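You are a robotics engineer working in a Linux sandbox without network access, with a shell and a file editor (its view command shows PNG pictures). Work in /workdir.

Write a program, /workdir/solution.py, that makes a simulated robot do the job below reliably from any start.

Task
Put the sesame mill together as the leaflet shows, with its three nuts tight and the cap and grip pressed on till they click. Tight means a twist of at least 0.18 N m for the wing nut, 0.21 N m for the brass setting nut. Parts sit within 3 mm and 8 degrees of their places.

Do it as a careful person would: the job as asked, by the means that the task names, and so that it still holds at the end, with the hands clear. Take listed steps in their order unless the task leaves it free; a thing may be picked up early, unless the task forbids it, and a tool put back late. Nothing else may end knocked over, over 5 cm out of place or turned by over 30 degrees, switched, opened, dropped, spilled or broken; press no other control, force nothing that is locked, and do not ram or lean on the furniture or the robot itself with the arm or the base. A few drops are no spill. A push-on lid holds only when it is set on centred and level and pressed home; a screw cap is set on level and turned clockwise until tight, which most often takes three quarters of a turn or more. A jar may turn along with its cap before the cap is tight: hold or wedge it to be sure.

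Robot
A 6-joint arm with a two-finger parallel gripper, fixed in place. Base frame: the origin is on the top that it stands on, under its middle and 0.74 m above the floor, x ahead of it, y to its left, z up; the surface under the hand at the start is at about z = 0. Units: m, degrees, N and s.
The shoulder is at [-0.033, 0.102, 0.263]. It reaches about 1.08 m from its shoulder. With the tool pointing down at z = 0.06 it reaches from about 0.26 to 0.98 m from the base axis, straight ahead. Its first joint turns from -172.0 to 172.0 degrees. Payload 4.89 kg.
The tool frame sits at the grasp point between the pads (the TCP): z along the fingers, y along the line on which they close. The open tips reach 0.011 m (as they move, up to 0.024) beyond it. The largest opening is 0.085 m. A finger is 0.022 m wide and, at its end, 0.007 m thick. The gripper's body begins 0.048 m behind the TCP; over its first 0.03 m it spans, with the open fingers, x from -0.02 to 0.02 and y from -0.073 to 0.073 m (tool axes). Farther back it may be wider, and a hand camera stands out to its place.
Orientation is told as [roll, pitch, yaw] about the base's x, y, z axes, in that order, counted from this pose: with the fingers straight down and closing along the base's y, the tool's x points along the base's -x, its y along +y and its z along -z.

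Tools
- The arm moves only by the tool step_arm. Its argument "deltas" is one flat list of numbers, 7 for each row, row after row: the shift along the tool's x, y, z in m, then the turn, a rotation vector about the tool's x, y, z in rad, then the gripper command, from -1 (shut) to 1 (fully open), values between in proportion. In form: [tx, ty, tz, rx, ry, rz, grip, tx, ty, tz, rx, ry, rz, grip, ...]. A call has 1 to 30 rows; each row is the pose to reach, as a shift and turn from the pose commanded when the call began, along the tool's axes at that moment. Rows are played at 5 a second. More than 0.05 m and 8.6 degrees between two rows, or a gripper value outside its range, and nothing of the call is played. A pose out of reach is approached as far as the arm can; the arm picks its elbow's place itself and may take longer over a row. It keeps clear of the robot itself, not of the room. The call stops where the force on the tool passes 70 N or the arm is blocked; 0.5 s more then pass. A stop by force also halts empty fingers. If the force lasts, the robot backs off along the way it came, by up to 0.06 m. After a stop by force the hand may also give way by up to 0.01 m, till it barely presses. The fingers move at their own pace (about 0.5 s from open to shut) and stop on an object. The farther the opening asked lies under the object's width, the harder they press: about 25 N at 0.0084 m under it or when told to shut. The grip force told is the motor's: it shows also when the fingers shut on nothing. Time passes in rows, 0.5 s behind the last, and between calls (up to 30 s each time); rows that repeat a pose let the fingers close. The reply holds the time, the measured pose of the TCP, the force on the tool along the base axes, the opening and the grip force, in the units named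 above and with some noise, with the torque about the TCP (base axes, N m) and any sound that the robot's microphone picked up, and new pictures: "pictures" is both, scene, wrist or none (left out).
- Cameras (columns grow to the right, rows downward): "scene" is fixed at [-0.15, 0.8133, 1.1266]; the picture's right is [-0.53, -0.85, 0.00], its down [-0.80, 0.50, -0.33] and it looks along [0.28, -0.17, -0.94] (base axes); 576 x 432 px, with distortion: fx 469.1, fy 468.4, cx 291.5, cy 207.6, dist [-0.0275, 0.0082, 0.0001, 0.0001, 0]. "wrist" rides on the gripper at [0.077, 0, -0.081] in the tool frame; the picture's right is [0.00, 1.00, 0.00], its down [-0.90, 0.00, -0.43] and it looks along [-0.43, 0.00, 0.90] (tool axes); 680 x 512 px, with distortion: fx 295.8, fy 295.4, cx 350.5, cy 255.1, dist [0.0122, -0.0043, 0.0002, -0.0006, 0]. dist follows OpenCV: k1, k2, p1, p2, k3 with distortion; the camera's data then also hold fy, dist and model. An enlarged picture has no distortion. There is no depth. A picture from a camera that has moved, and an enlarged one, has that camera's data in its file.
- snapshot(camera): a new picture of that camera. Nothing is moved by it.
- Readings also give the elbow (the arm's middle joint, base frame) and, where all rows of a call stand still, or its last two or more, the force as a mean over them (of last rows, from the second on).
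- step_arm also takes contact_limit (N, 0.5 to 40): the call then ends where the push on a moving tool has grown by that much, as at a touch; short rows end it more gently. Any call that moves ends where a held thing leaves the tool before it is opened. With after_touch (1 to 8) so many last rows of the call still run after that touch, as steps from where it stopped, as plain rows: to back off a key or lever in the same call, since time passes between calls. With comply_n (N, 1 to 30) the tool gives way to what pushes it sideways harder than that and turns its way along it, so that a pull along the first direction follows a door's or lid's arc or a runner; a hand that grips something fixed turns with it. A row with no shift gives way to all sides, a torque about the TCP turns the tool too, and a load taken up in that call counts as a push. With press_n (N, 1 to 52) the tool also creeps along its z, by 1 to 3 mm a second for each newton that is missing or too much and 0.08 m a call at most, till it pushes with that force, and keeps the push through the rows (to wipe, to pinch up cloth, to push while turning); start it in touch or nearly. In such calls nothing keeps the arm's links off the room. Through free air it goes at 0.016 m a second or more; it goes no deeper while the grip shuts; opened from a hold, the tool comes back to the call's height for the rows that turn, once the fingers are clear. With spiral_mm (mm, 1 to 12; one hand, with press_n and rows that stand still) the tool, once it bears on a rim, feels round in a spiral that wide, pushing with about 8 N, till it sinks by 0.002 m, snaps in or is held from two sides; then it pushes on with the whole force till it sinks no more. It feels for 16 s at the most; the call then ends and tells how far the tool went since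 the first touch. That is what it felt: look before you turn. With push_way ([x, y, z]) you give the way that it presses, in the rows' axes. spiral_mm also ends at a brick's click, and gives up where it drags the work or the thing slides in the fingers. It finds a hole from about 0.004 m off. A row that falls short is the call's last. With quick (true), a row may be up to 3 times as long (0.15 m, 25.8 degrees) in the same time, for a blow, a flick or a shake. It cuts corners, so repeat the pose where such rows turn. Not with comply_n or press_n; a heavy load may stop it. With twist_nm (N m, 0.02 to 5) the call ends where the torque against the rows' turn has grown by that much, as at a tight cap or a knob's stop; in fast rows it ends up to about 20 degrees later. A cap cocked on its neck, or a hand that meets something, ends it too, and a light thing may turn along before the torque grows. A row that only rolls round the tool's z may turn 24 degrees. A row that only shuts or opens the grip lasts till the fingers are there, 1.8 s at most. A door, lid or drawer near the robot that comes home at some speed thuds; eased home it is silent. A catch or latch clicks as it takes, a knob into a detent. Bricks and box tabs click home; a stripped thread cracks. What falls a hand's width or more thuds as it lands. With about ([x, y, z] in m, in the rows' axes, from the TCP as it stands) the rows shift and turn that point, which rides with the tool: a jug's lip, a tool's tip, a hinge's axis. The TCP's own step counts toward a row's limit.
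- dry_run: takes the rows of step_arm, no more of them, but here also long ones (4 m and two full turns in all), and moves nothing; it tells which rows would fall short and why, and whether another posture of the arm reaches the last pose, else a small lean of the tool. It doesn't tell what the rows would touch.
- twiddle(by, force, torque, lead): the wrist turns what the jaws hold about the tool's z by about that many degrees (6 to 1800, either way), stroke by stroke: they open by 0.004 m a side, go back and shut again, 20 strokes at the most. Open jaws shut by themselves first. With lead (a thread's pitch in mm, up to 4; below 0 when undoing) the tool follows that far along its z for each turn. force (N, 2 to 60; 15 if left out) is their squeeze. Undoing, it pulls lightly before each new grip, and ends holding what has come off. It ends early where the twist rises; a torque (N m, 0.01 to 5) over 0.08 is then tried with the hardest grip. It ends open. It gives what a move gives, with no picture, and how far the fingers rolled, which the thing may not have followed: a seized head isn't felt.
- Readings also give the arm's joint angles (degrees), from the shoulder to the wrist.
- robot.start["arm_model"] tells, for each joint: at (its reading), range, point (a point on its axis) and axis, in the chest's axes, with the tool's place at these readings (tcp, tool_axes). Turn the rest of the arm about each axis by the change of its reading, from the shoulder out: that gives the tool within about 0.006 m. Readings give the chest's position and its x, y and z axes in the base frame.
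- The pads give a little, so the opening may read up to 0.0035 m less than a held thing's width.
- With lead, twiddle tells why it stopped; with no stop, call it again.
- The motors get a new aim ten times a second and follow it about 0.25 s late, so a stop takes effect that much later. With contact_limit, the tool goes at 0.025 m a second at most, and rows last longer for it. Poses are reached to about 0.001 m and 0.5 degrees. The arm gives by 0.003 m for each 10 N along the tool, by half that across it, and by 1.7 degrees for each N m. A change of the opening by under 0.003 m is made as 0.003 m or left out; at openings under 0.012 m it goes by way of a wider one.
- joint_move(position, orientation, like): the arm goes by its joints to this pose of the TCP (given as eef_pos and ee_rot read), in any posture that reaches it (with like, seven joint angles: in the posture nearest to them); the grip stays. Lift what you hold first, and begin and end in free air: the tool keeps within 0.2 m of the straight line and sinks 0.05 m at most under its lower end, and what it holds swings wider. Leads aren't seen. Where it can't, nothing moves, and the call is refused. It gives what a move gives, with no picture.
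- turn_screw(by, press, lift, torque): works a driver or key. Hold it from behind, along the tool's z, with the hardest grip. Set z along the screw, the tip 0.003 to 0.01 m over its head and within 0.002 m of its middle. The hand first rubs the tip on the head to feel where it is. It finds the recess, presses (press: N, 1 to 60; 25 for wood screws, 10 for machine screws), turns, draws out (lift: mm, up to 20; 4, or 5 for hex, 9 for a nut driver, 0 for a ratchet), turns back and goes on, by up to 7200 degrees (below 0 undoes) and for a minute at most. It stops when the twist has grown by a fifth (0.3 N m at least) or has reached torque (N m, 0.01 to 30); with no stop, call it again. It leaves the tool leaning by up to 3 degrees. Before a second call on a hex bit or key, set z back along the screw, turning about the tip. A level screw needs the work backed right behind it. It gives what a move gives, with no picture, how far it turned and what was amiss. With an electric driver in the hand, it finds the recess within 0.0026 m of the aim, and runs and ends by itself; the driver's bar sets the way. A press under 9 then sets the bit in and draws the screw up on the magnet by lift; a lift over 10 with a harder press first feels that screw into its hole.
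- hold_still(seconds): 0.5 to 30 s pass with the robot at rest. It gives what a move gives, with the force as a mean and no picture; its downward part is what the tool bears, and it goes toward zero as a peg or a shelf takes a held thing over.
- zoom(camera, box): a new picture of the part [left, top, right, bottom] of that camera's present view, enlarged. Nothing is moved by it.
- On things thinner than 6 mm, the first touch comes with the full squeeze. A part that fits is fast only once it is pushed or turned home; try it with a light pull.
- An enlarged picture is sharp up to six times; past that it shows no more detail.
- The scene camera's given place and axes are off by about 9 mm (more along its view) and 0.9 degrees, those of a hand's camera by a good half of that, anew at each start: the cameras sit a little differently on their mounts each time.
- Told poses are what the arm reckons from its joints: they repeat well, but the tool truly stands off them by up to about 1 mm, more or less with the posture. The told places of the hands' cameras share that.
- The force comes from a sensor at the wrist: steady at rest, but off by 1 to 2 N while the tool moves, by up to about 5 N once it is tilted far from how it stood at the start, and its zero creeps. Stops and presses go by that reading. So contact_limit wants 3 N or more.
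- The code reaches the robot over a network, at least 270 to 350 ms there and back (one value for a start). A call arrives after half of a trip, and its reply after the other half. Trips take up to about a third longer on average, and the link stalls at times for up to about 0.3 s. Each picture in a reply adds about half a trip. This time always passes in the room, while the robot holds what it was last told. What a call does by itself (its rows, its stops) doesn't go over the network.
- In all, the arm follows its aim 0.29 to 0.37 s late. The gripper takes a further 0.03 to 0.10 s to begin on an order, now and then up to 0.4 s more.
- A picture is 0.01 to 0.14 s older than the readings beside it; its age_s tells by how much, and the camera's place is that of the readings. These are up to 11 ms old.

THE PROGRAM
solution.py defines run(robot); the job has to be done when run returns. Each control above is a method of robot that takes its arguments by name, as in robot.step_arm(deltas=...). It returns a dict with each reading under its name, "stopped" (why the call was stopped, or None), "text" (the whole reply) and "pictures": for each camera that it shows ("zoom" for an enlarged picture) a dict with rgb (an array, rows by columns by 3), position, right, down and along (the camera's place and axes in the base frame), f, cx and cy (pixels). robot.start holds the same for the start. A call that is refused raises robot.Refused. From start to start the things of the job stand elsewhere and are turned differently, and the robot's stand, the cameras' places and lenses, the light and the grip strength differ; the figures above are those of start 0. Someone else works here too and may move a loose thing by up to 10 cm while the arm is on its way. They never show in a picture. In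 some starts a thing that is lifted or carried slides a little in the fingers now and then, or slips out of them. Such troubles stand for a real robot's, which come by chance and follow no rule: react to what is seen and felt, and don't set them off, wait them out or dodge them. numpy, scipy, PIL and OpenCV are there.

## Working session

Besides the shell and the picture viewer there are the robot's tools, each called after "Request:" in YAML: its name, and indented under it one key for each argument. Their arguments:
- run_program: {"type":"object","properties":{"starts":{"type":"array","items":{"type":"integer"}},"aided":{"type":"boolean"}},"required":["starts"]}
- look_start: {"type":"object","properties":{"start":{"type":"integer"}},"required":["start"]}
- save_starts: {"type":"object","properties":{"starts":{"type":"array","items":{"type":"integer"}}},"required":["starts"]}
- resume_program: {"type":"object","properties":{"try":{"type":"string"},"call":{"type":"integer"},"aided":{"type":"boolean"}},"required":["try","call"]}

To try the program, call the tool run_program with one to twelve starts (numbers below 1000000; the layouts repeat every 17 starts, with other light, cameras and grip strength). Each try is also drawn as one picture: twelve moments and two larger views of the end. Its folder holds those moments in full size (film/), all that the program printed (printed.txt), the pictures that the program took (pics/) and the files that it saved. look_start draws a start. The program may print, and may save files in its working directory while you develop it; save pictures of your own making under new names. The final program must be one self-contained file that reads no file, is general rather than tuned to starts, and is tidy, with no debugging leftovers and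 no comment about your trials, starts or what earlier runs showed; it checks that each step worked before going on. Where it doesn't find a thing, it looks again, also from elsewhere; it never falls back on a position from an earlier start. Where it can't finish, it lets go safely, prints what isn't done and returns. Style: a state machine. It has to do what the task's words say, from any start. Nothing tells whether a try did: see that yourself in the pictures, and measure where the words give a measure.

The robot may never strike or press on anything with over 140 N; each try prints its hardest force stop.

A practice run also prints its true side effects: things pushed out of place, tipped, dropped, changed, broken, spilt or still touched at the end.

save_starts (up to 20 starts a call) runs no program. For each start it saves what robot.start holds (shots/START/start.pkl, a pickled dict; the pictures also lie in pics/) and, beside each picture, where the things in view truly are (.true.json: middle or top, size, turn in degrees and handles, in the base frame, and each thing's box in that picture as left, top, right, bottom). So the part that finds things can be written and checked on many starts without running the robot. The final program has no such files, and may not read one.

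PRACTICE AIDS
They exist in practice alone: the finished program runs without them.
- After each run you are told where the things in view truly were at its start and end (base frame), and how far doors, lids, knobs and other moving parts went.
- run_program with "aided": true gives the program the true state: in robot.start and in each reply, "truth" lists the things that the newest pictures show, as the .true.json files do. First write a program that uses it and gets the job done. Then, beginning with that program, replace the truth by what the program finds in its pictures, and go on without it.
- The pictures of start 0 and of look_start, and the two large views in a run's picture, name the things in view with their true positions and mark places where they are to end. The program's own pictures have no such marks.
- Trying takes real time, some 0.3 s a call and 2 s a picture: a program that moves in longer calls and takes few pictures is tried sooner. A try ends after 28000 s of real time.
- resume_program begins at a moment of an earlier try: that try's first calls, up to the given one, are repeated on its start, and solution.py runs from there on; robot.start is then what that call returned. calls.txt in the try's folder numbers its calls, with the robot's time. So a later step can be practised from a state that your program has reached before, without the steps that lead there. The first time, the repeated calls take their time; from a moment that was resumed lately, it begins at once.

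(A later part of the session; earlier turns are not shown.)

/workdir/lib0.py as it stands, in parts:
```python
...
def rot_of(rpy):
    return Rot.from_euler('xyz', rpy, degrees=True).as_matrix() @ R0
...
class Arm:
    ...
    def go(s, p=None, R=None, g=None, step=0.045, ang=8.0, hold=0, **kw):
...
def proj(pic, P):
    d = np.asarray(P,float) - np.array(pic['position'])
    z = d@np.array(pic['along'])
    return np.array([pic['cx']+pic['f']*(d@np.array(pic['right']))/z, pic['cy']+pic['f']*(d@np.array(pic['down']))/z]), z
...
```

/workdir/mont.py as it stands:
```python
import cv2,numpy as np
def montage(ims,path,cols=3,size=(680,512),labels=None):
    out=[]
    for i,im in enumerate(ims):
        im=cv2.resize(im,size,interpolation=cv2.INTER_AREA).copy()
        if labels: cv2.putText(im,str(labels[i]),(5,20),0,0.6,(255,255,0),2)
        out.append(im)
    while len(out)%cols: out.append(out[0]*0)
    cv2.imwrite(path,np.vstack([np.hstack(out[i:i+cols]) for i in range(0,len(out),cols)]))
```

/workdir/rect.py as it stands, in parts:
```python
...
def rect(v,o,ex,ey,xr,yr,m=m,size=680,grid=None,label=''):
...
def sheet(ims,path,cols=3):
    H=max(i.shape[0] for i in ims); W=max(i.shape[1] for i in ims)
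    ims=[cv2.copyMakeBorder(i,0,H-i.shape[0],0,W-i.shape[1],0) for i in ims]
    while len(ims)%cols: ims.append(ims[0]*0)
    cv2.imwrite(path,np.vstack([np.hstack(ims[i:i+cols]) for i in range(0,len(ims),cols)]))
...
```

View /workdir/tmp/a.png

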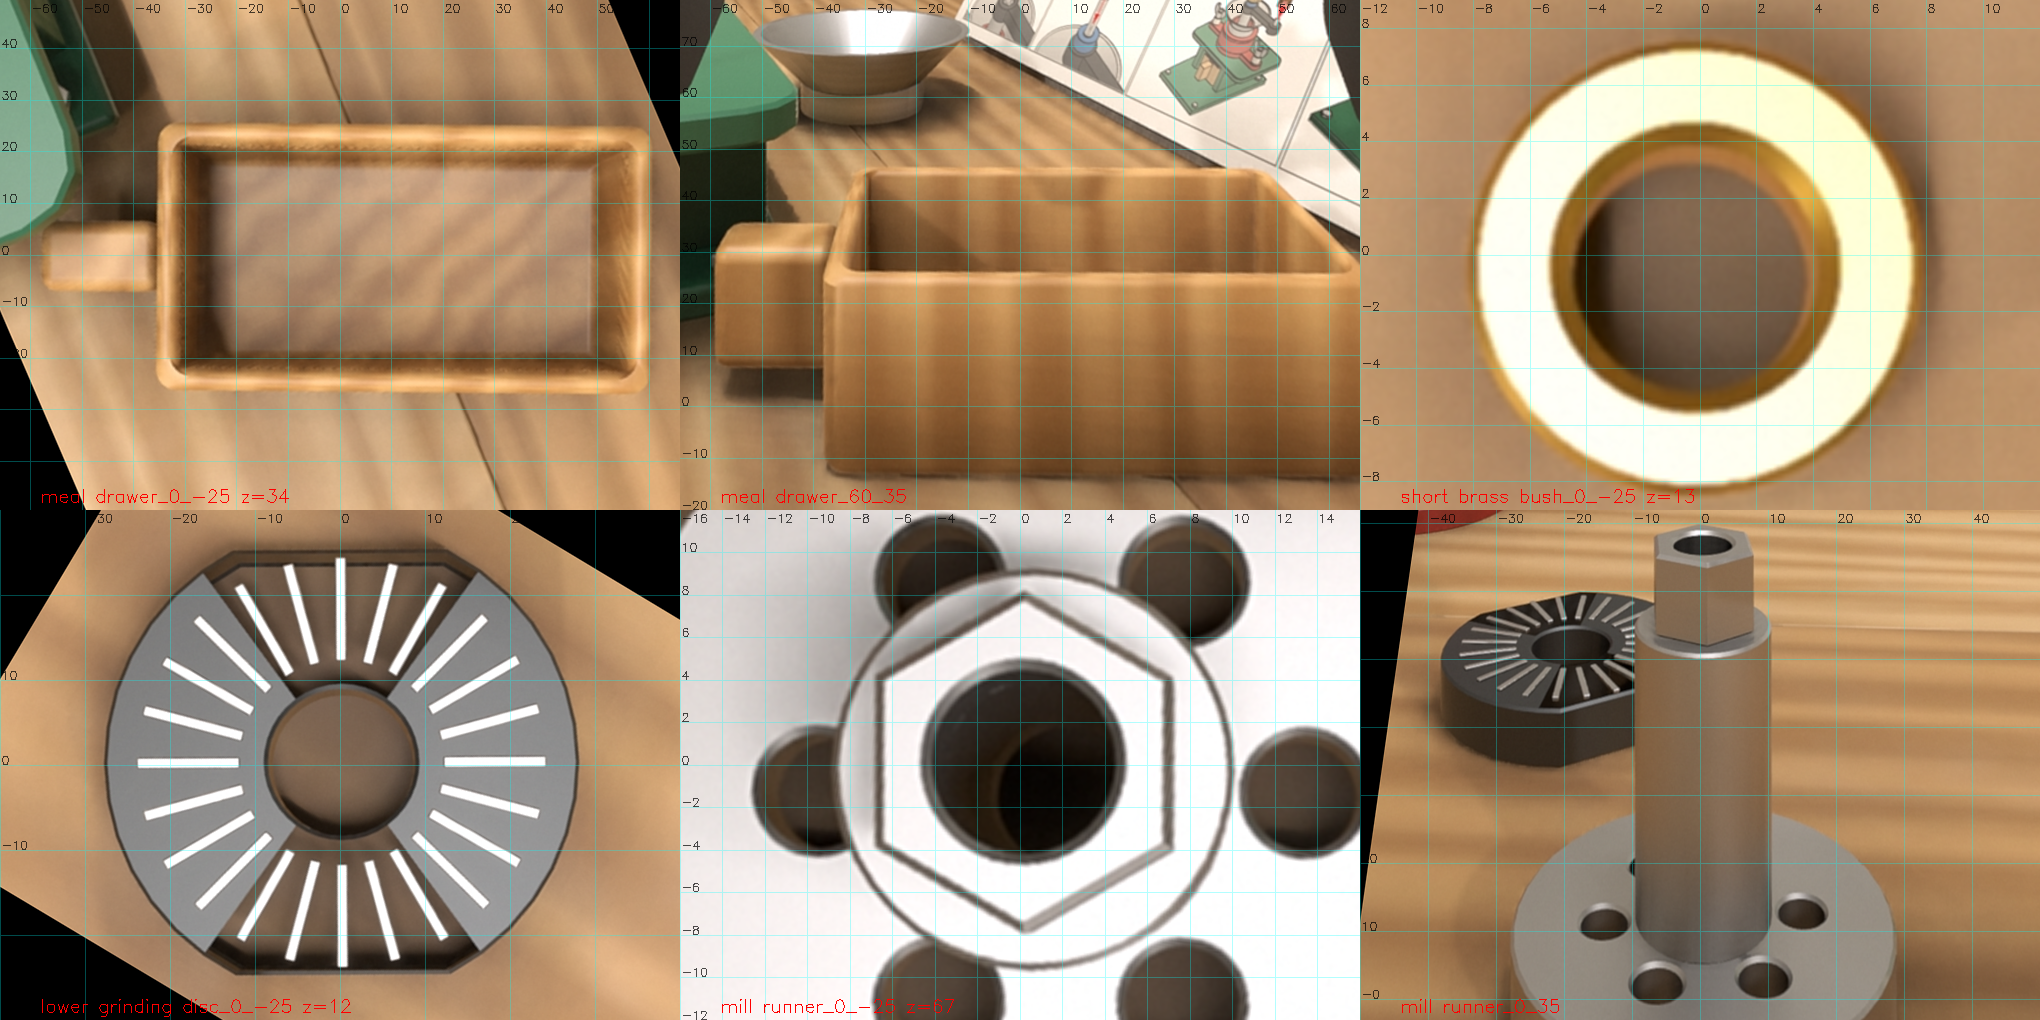

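View /workdir/tmp/b.png

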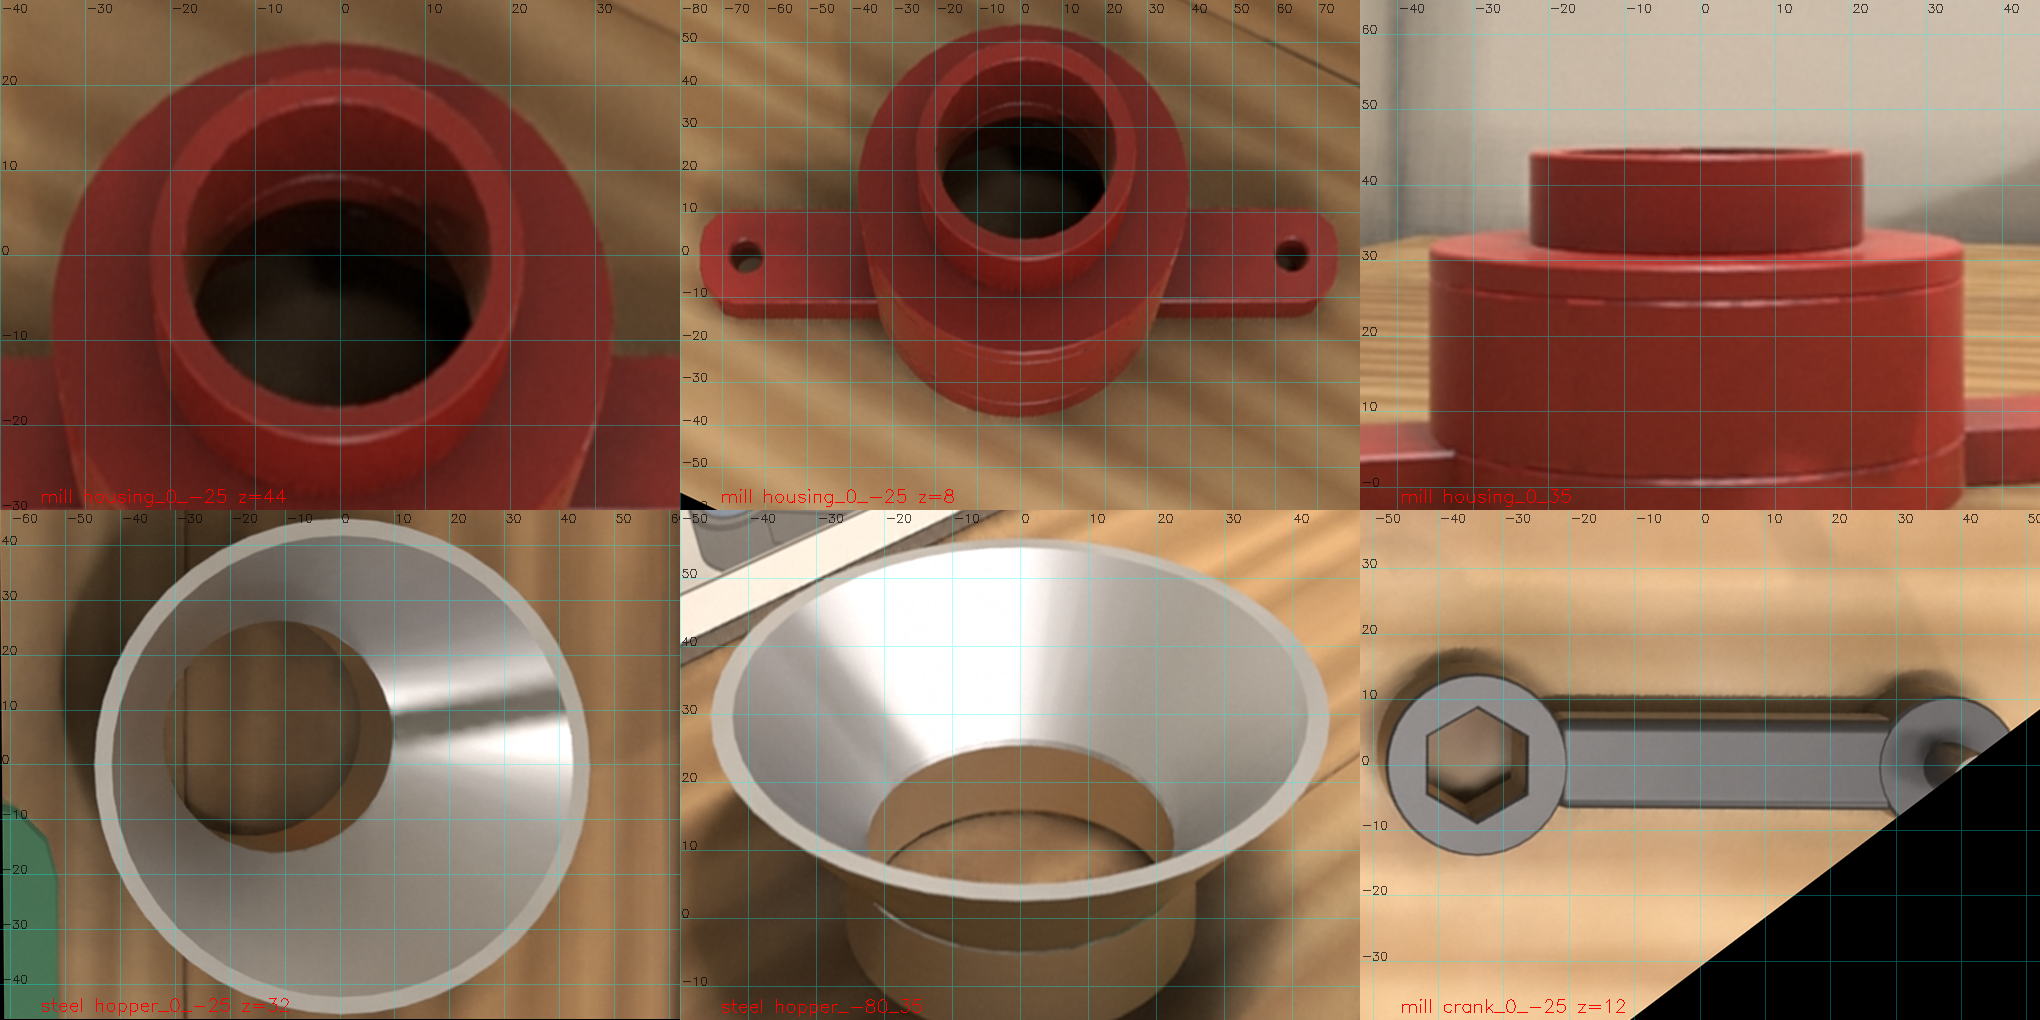

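View /workdir/tmp/c.png

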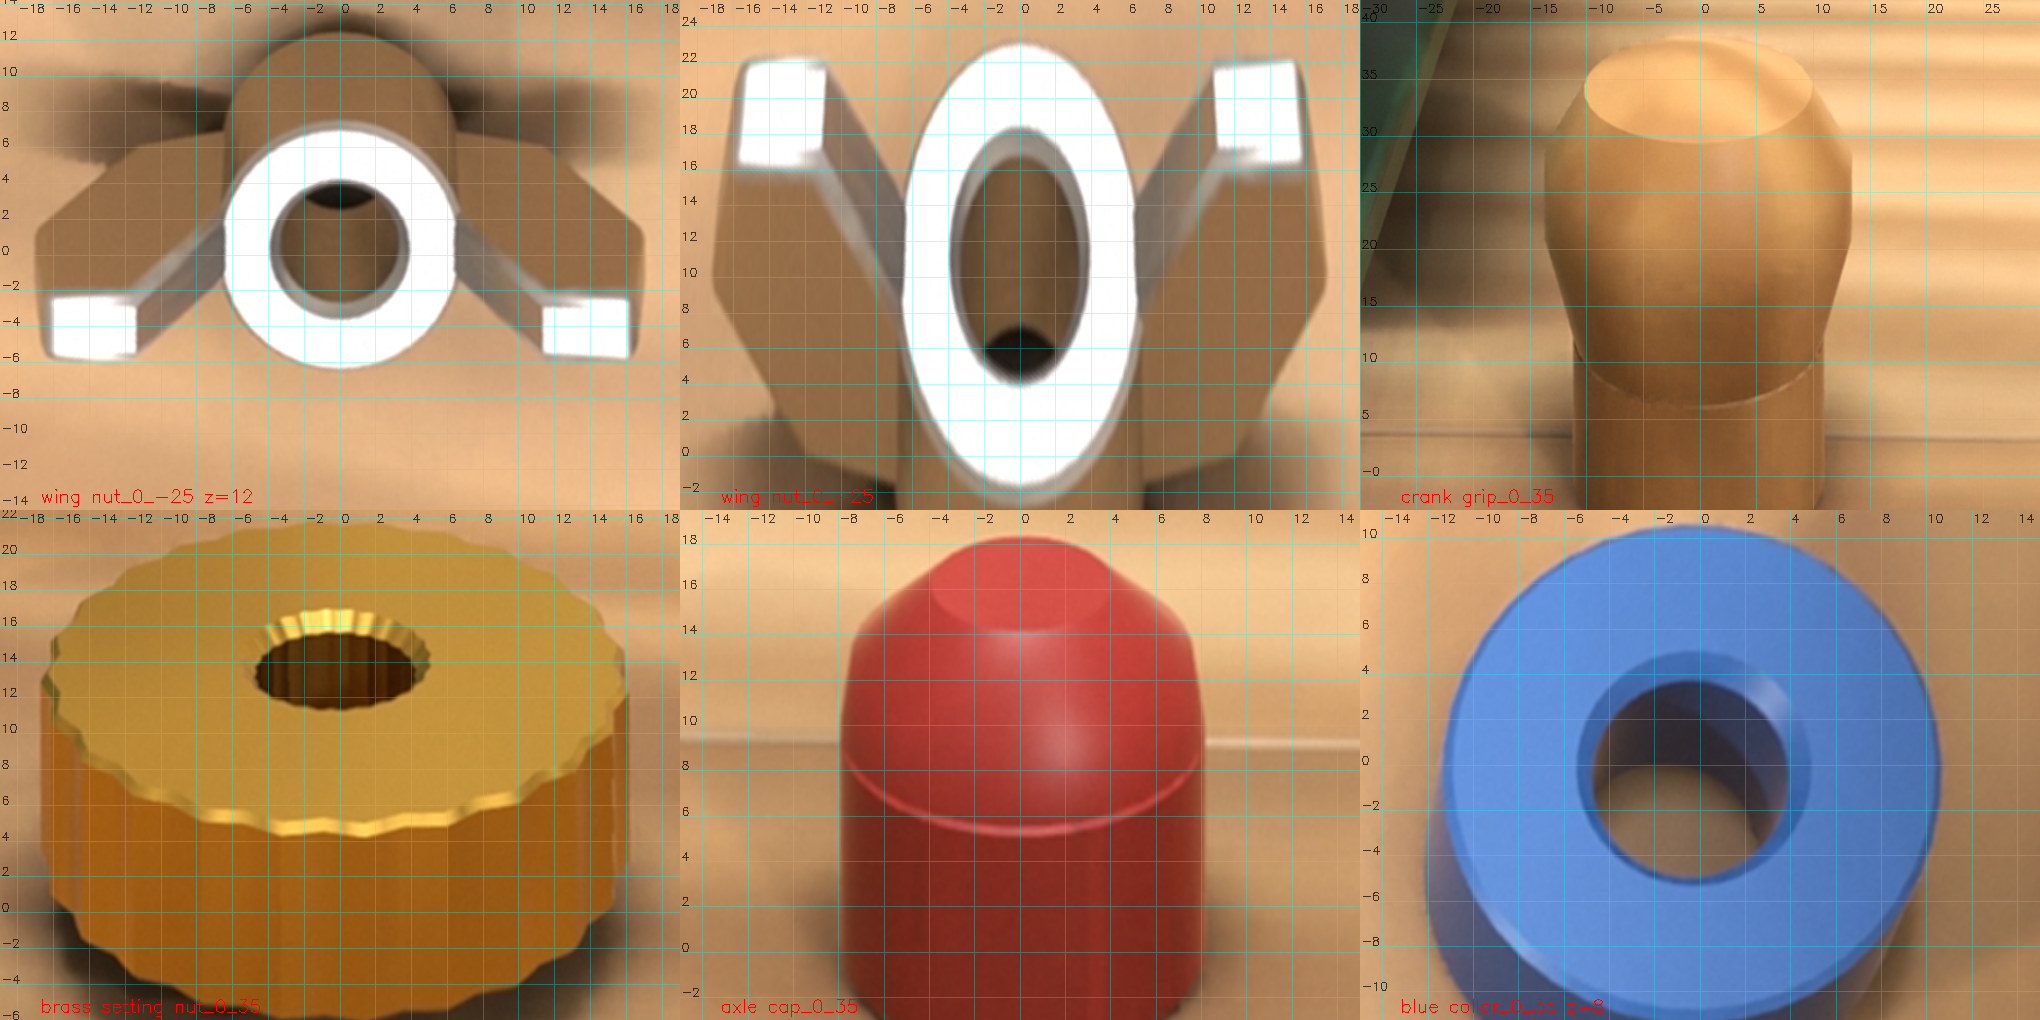

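```bash
cd /workdir; cat lib0.py > solution.py; cat >> solution.py <<'EOF'
def run(robot):
    a = Arm(robot)
    sc=robot.start['pictures']['scene']
    P=np.array([0.0,0.42,0.22])
    d=P-np.array(sc['position']); az=np.degrees(np.arctan2(d[1],d[0]))
    out=[]
    def shot(name):
        uv,z=proj(sc,a.p+[0,0,0.06]); h=sc['f']*0.10/z
        r=robot.zoom(camera='scene',box=[int(uv[0]-h*4/3),int(uv[1]-h),int(uv[0]+h*4/3),int(uv[1]+h)])
        print(r.keys())
        out.append((name,r['pictures']['zoom'],a.last['eef_pos'],a.last['ee_rot'],a.last['finger_gap']))
    for g in (1,-0.2,-0.67):
        a.go(P,rot_of([0,0,az+180]),g=g,hold=4); shot(f'g{g}')
    a.go(P,rot_of([0,0,az+90]),hold=4); shot('side')
    pickle.dump(out,open('grip.pkl','wb'))
    ax=np.array([0.2505,0.5993])
    for g in (1,-0.5):
        a.go([*ax,0.22],rot_of([0,0,0]),g=g,hold=3)
        a.go([*ax,0.135]); a.go([*ax,0.09],contact_limit=3,step=0.004)
    for g,tz in ((-0.2,0.104),(-0.67,0.104),(-0.67,0.110),(0.0,0.104)):
        a.go([a.p[0],a.p[1],0.22]); a.go([ax[0],ax[1]-0.085,0.22],rot_of([0,0,0]),g=g,hold=3); a.go([ax[0],ax[1]-0.085,tz])
        print('PROBE',g,tz)
        a.go([ax[0],ax[1]-0.045,tz],contact_limit=3,step=0.004)
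        a.go([ax[0],ax[1]-0.085,tz])
    a.go([a.p[0],a.p[1],0.22]); a.go([ax[0],ax[1]+0.064,0.22],rot_of([0,0,-90]),g=-0.67,hold=3)
    a.go([ax[0],ax[1]+0.064,0.22],rot_of([0,0,90]))
    print('PROBE camera'); a.go([ax[0],ax[1]+0.064,0.14]); a.go([ax[0],ax[1]+0.064,0.09],contact_limit=3,step=0.004)
    a.go([a.p[0],a.p[1],0.22])
EOF
```

```text
(no output)
```

Request:
run_program:
  starts: [22]
  aided: true

```text
start 22: the program ran to its end; ended at 79 s after 40 calls; force stops 0; side effects: none; picture: runs/008_start22/film.png
truly, at the start (base frame, m): meal drawer middle [0.344, 0.494, 0.017], turned -112.0 degrees; short brass bush middle [0.083, 0.743, 0.007], turned -121.0 degrees; lower grinding disc middle [0.155, 0.863, 0.006], turned -58.0 degrees; mill runner middle [0.07, 0.829, 0.033], turned -82.0 degrees; mill housing middle [0.28, 0.937, 0.022], turned -64.0 degrees; white spacer middle [0.216, 0.236, 0.006], turned -76.0 degrees; white spacer middle [0.411, 0.251, 0.006], turned -97.0 degrees; steel hopper middle [0.369, 0.681, 0.016], turned -75.0 degrees; mill crank middle [0.267, 0.355, 0.012], turned -92.0 degrees; blue collar middle [0.08, 0.355, 0.004], turned -61.0 degrees; wing nut middle [0.098, 0.425, 0.01], turned -79.0 degrees; wing nut middle [0.323, 0.401, 0.01], turned -87.0 degrees; crank grip middle [0.188, 0.505, 0.018], turned -67.0 degrees; brass setting nut middle [0.12, 0.491, 0.007], turned -113.0 degrees; axle cap middle [0.177, 0.374, 0.008], turned -93.0 degrees
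truly, at the end (base frame, m): meal drawer middle [0.344, 0.494, 0.017], turned -112.0 degrees; short brass bush middle [0.083, 0.743, 0.007], turned -121.0 degrees; lower grinding disc middle [0.155, 0.863, 0.006], turned -58.0 degrees; mill runner middle [0.07, 0.829, 0.033], turned -82.0 degrees; mill housing middle [0.28, 0.937, 0.022], turned -64.0 degrees; white spacer middle [0.216, 0.236, 0.006], turned -76.0 degrees; white spacer middle [0.411, 0.251, 0.006], turned -97.0 degrees; steel hopper middle [0.369, 0.681, 0.016], turned -75.0 degrees; mill crank middle [0.267, 0.355, 0.012], turned -92.0 degrees; blue collar middle [0.08, 0.355, 0.004], turned -61.0 degrees; wing nut middle [0.098, 0.425, 0.01], turned -79.0 degrees; wing nut middle [0.323, 0.401, 0.01], turned -87.0 degrees; crank grip middle [0.188, 0.505, 0.018], turned -67.0 degrees; brass setting nut middle [0.12, 0.491, 0.007], turned -113.0 degrees; axle cap middle [0.177, 0.374, 0.008], turned -93.0 degrees
dict_keys(['stopped', 'text', '3.04 times; it has an f, cx and cy of its own', 'truth', 'pictures'])
dict_keys(['stopped', 'text', '3.04 times; it has an f, cx and cy of its own', 'truth', 'pictures'])
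dict_keys(['stopped', 'text', '3.04 times; it has an f, cx and cy of its own', 'truth', 'pictures'])
dict_keys(['stopped', 'text', '3.04 times; it has an f, cx and cy of its own', 'truth', 'pictures'])
PROBE -0.2 0.104
PROBE -0.67 0.104
PROBE -0.67 0.11
PROBE 0.0 0.104
PROBE camera
```

View /workdir/runs/008_start22/film.png

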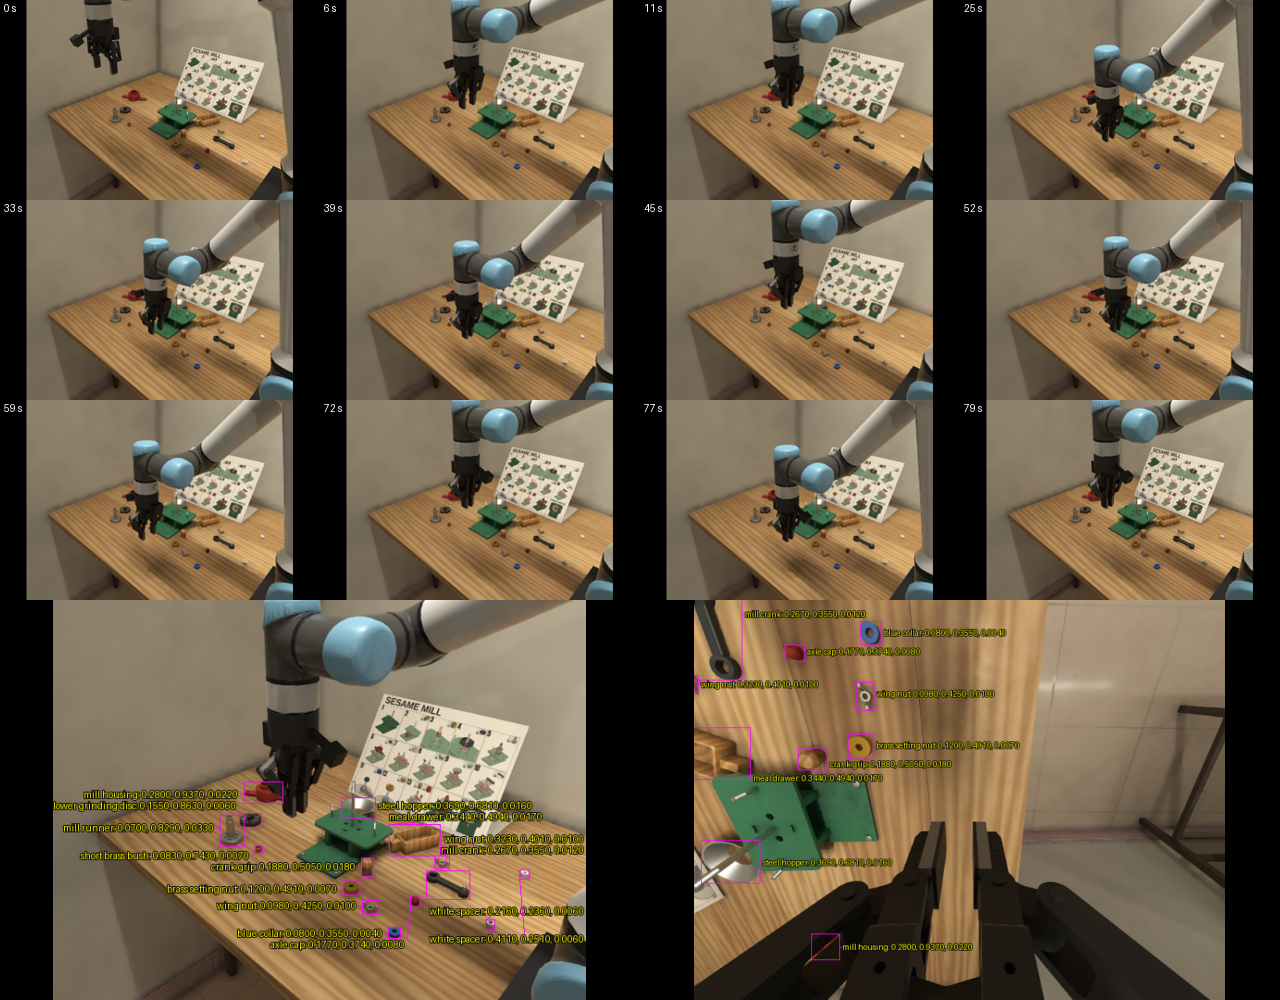

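```bash
cd /workdir; cat runs/008_start22/calls.txt | tr '\n' ';'; python3 -c "
from rect import *
out=pickle.load(open('runs/008_start22/grip.pkl','rb'))
ims=[]
for name,p,e,r,g in out:
    class W:
        rgb=p['rgb']
        def proj(s,X,m):
            d=(X-np.array(p['position']))@np.array([p['right'],p['down'],p['along']]).T
            return d[...,:2]/d[...,2:]*p['f']+[p['cx'],p['cy']]
    R=rot_of(r); ex=R[:,1] if name!='side' else R[:,0]
    ims.append(rect(W(),e,ex,[0,0,1],(-110,110),(-40,150),label=f'{name} {g}'))
sheet(ims,'tmp/a.png',2)
"
```

```text
1 3.3 s step_arm;2 3.6 s zoom;3 6.2 s step_arm;4 6.6 s zoom;5 9.1 s step_arm;6 9.5 s zoom;7 10.9 s step_arm;8 11.3 s zoom;9 13.3 s step_arm;10 14.8 s step_arm;11 18.2 s step_arm;12 20.5 s step_arm;13 21.9 s step_arm;14 25.4 s step_arm;15 27.0 s step_arm;16 28.3 s step_arm;17 29.9 s step_arm;18 33.0 s step_arm;19 34.2 s step_arm;20 35.8 s step_arm;21 37.9 s step_arm;22 39.5 s step_arm;23 42.5 s step_arm;24 43.8 s step_arm;25 45.4 s step_arm;26 47.2 s step_arm;27 48.9 s step_arm;28 52.0 s step_arm;29 53.2 s step_arm;30 54.8 s step_arm;31 56.9 s step_arm;32 58.5 s step_arm;33 61.6 s step_arm;34 62.8 s step_arm;35 64.4 s step_arm;36 66.3 s step_arm;37 71.9 s step_arm;38 73.4 s step_arm;39 77.0 s step_arm;40 78.7 s step_arm;
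```

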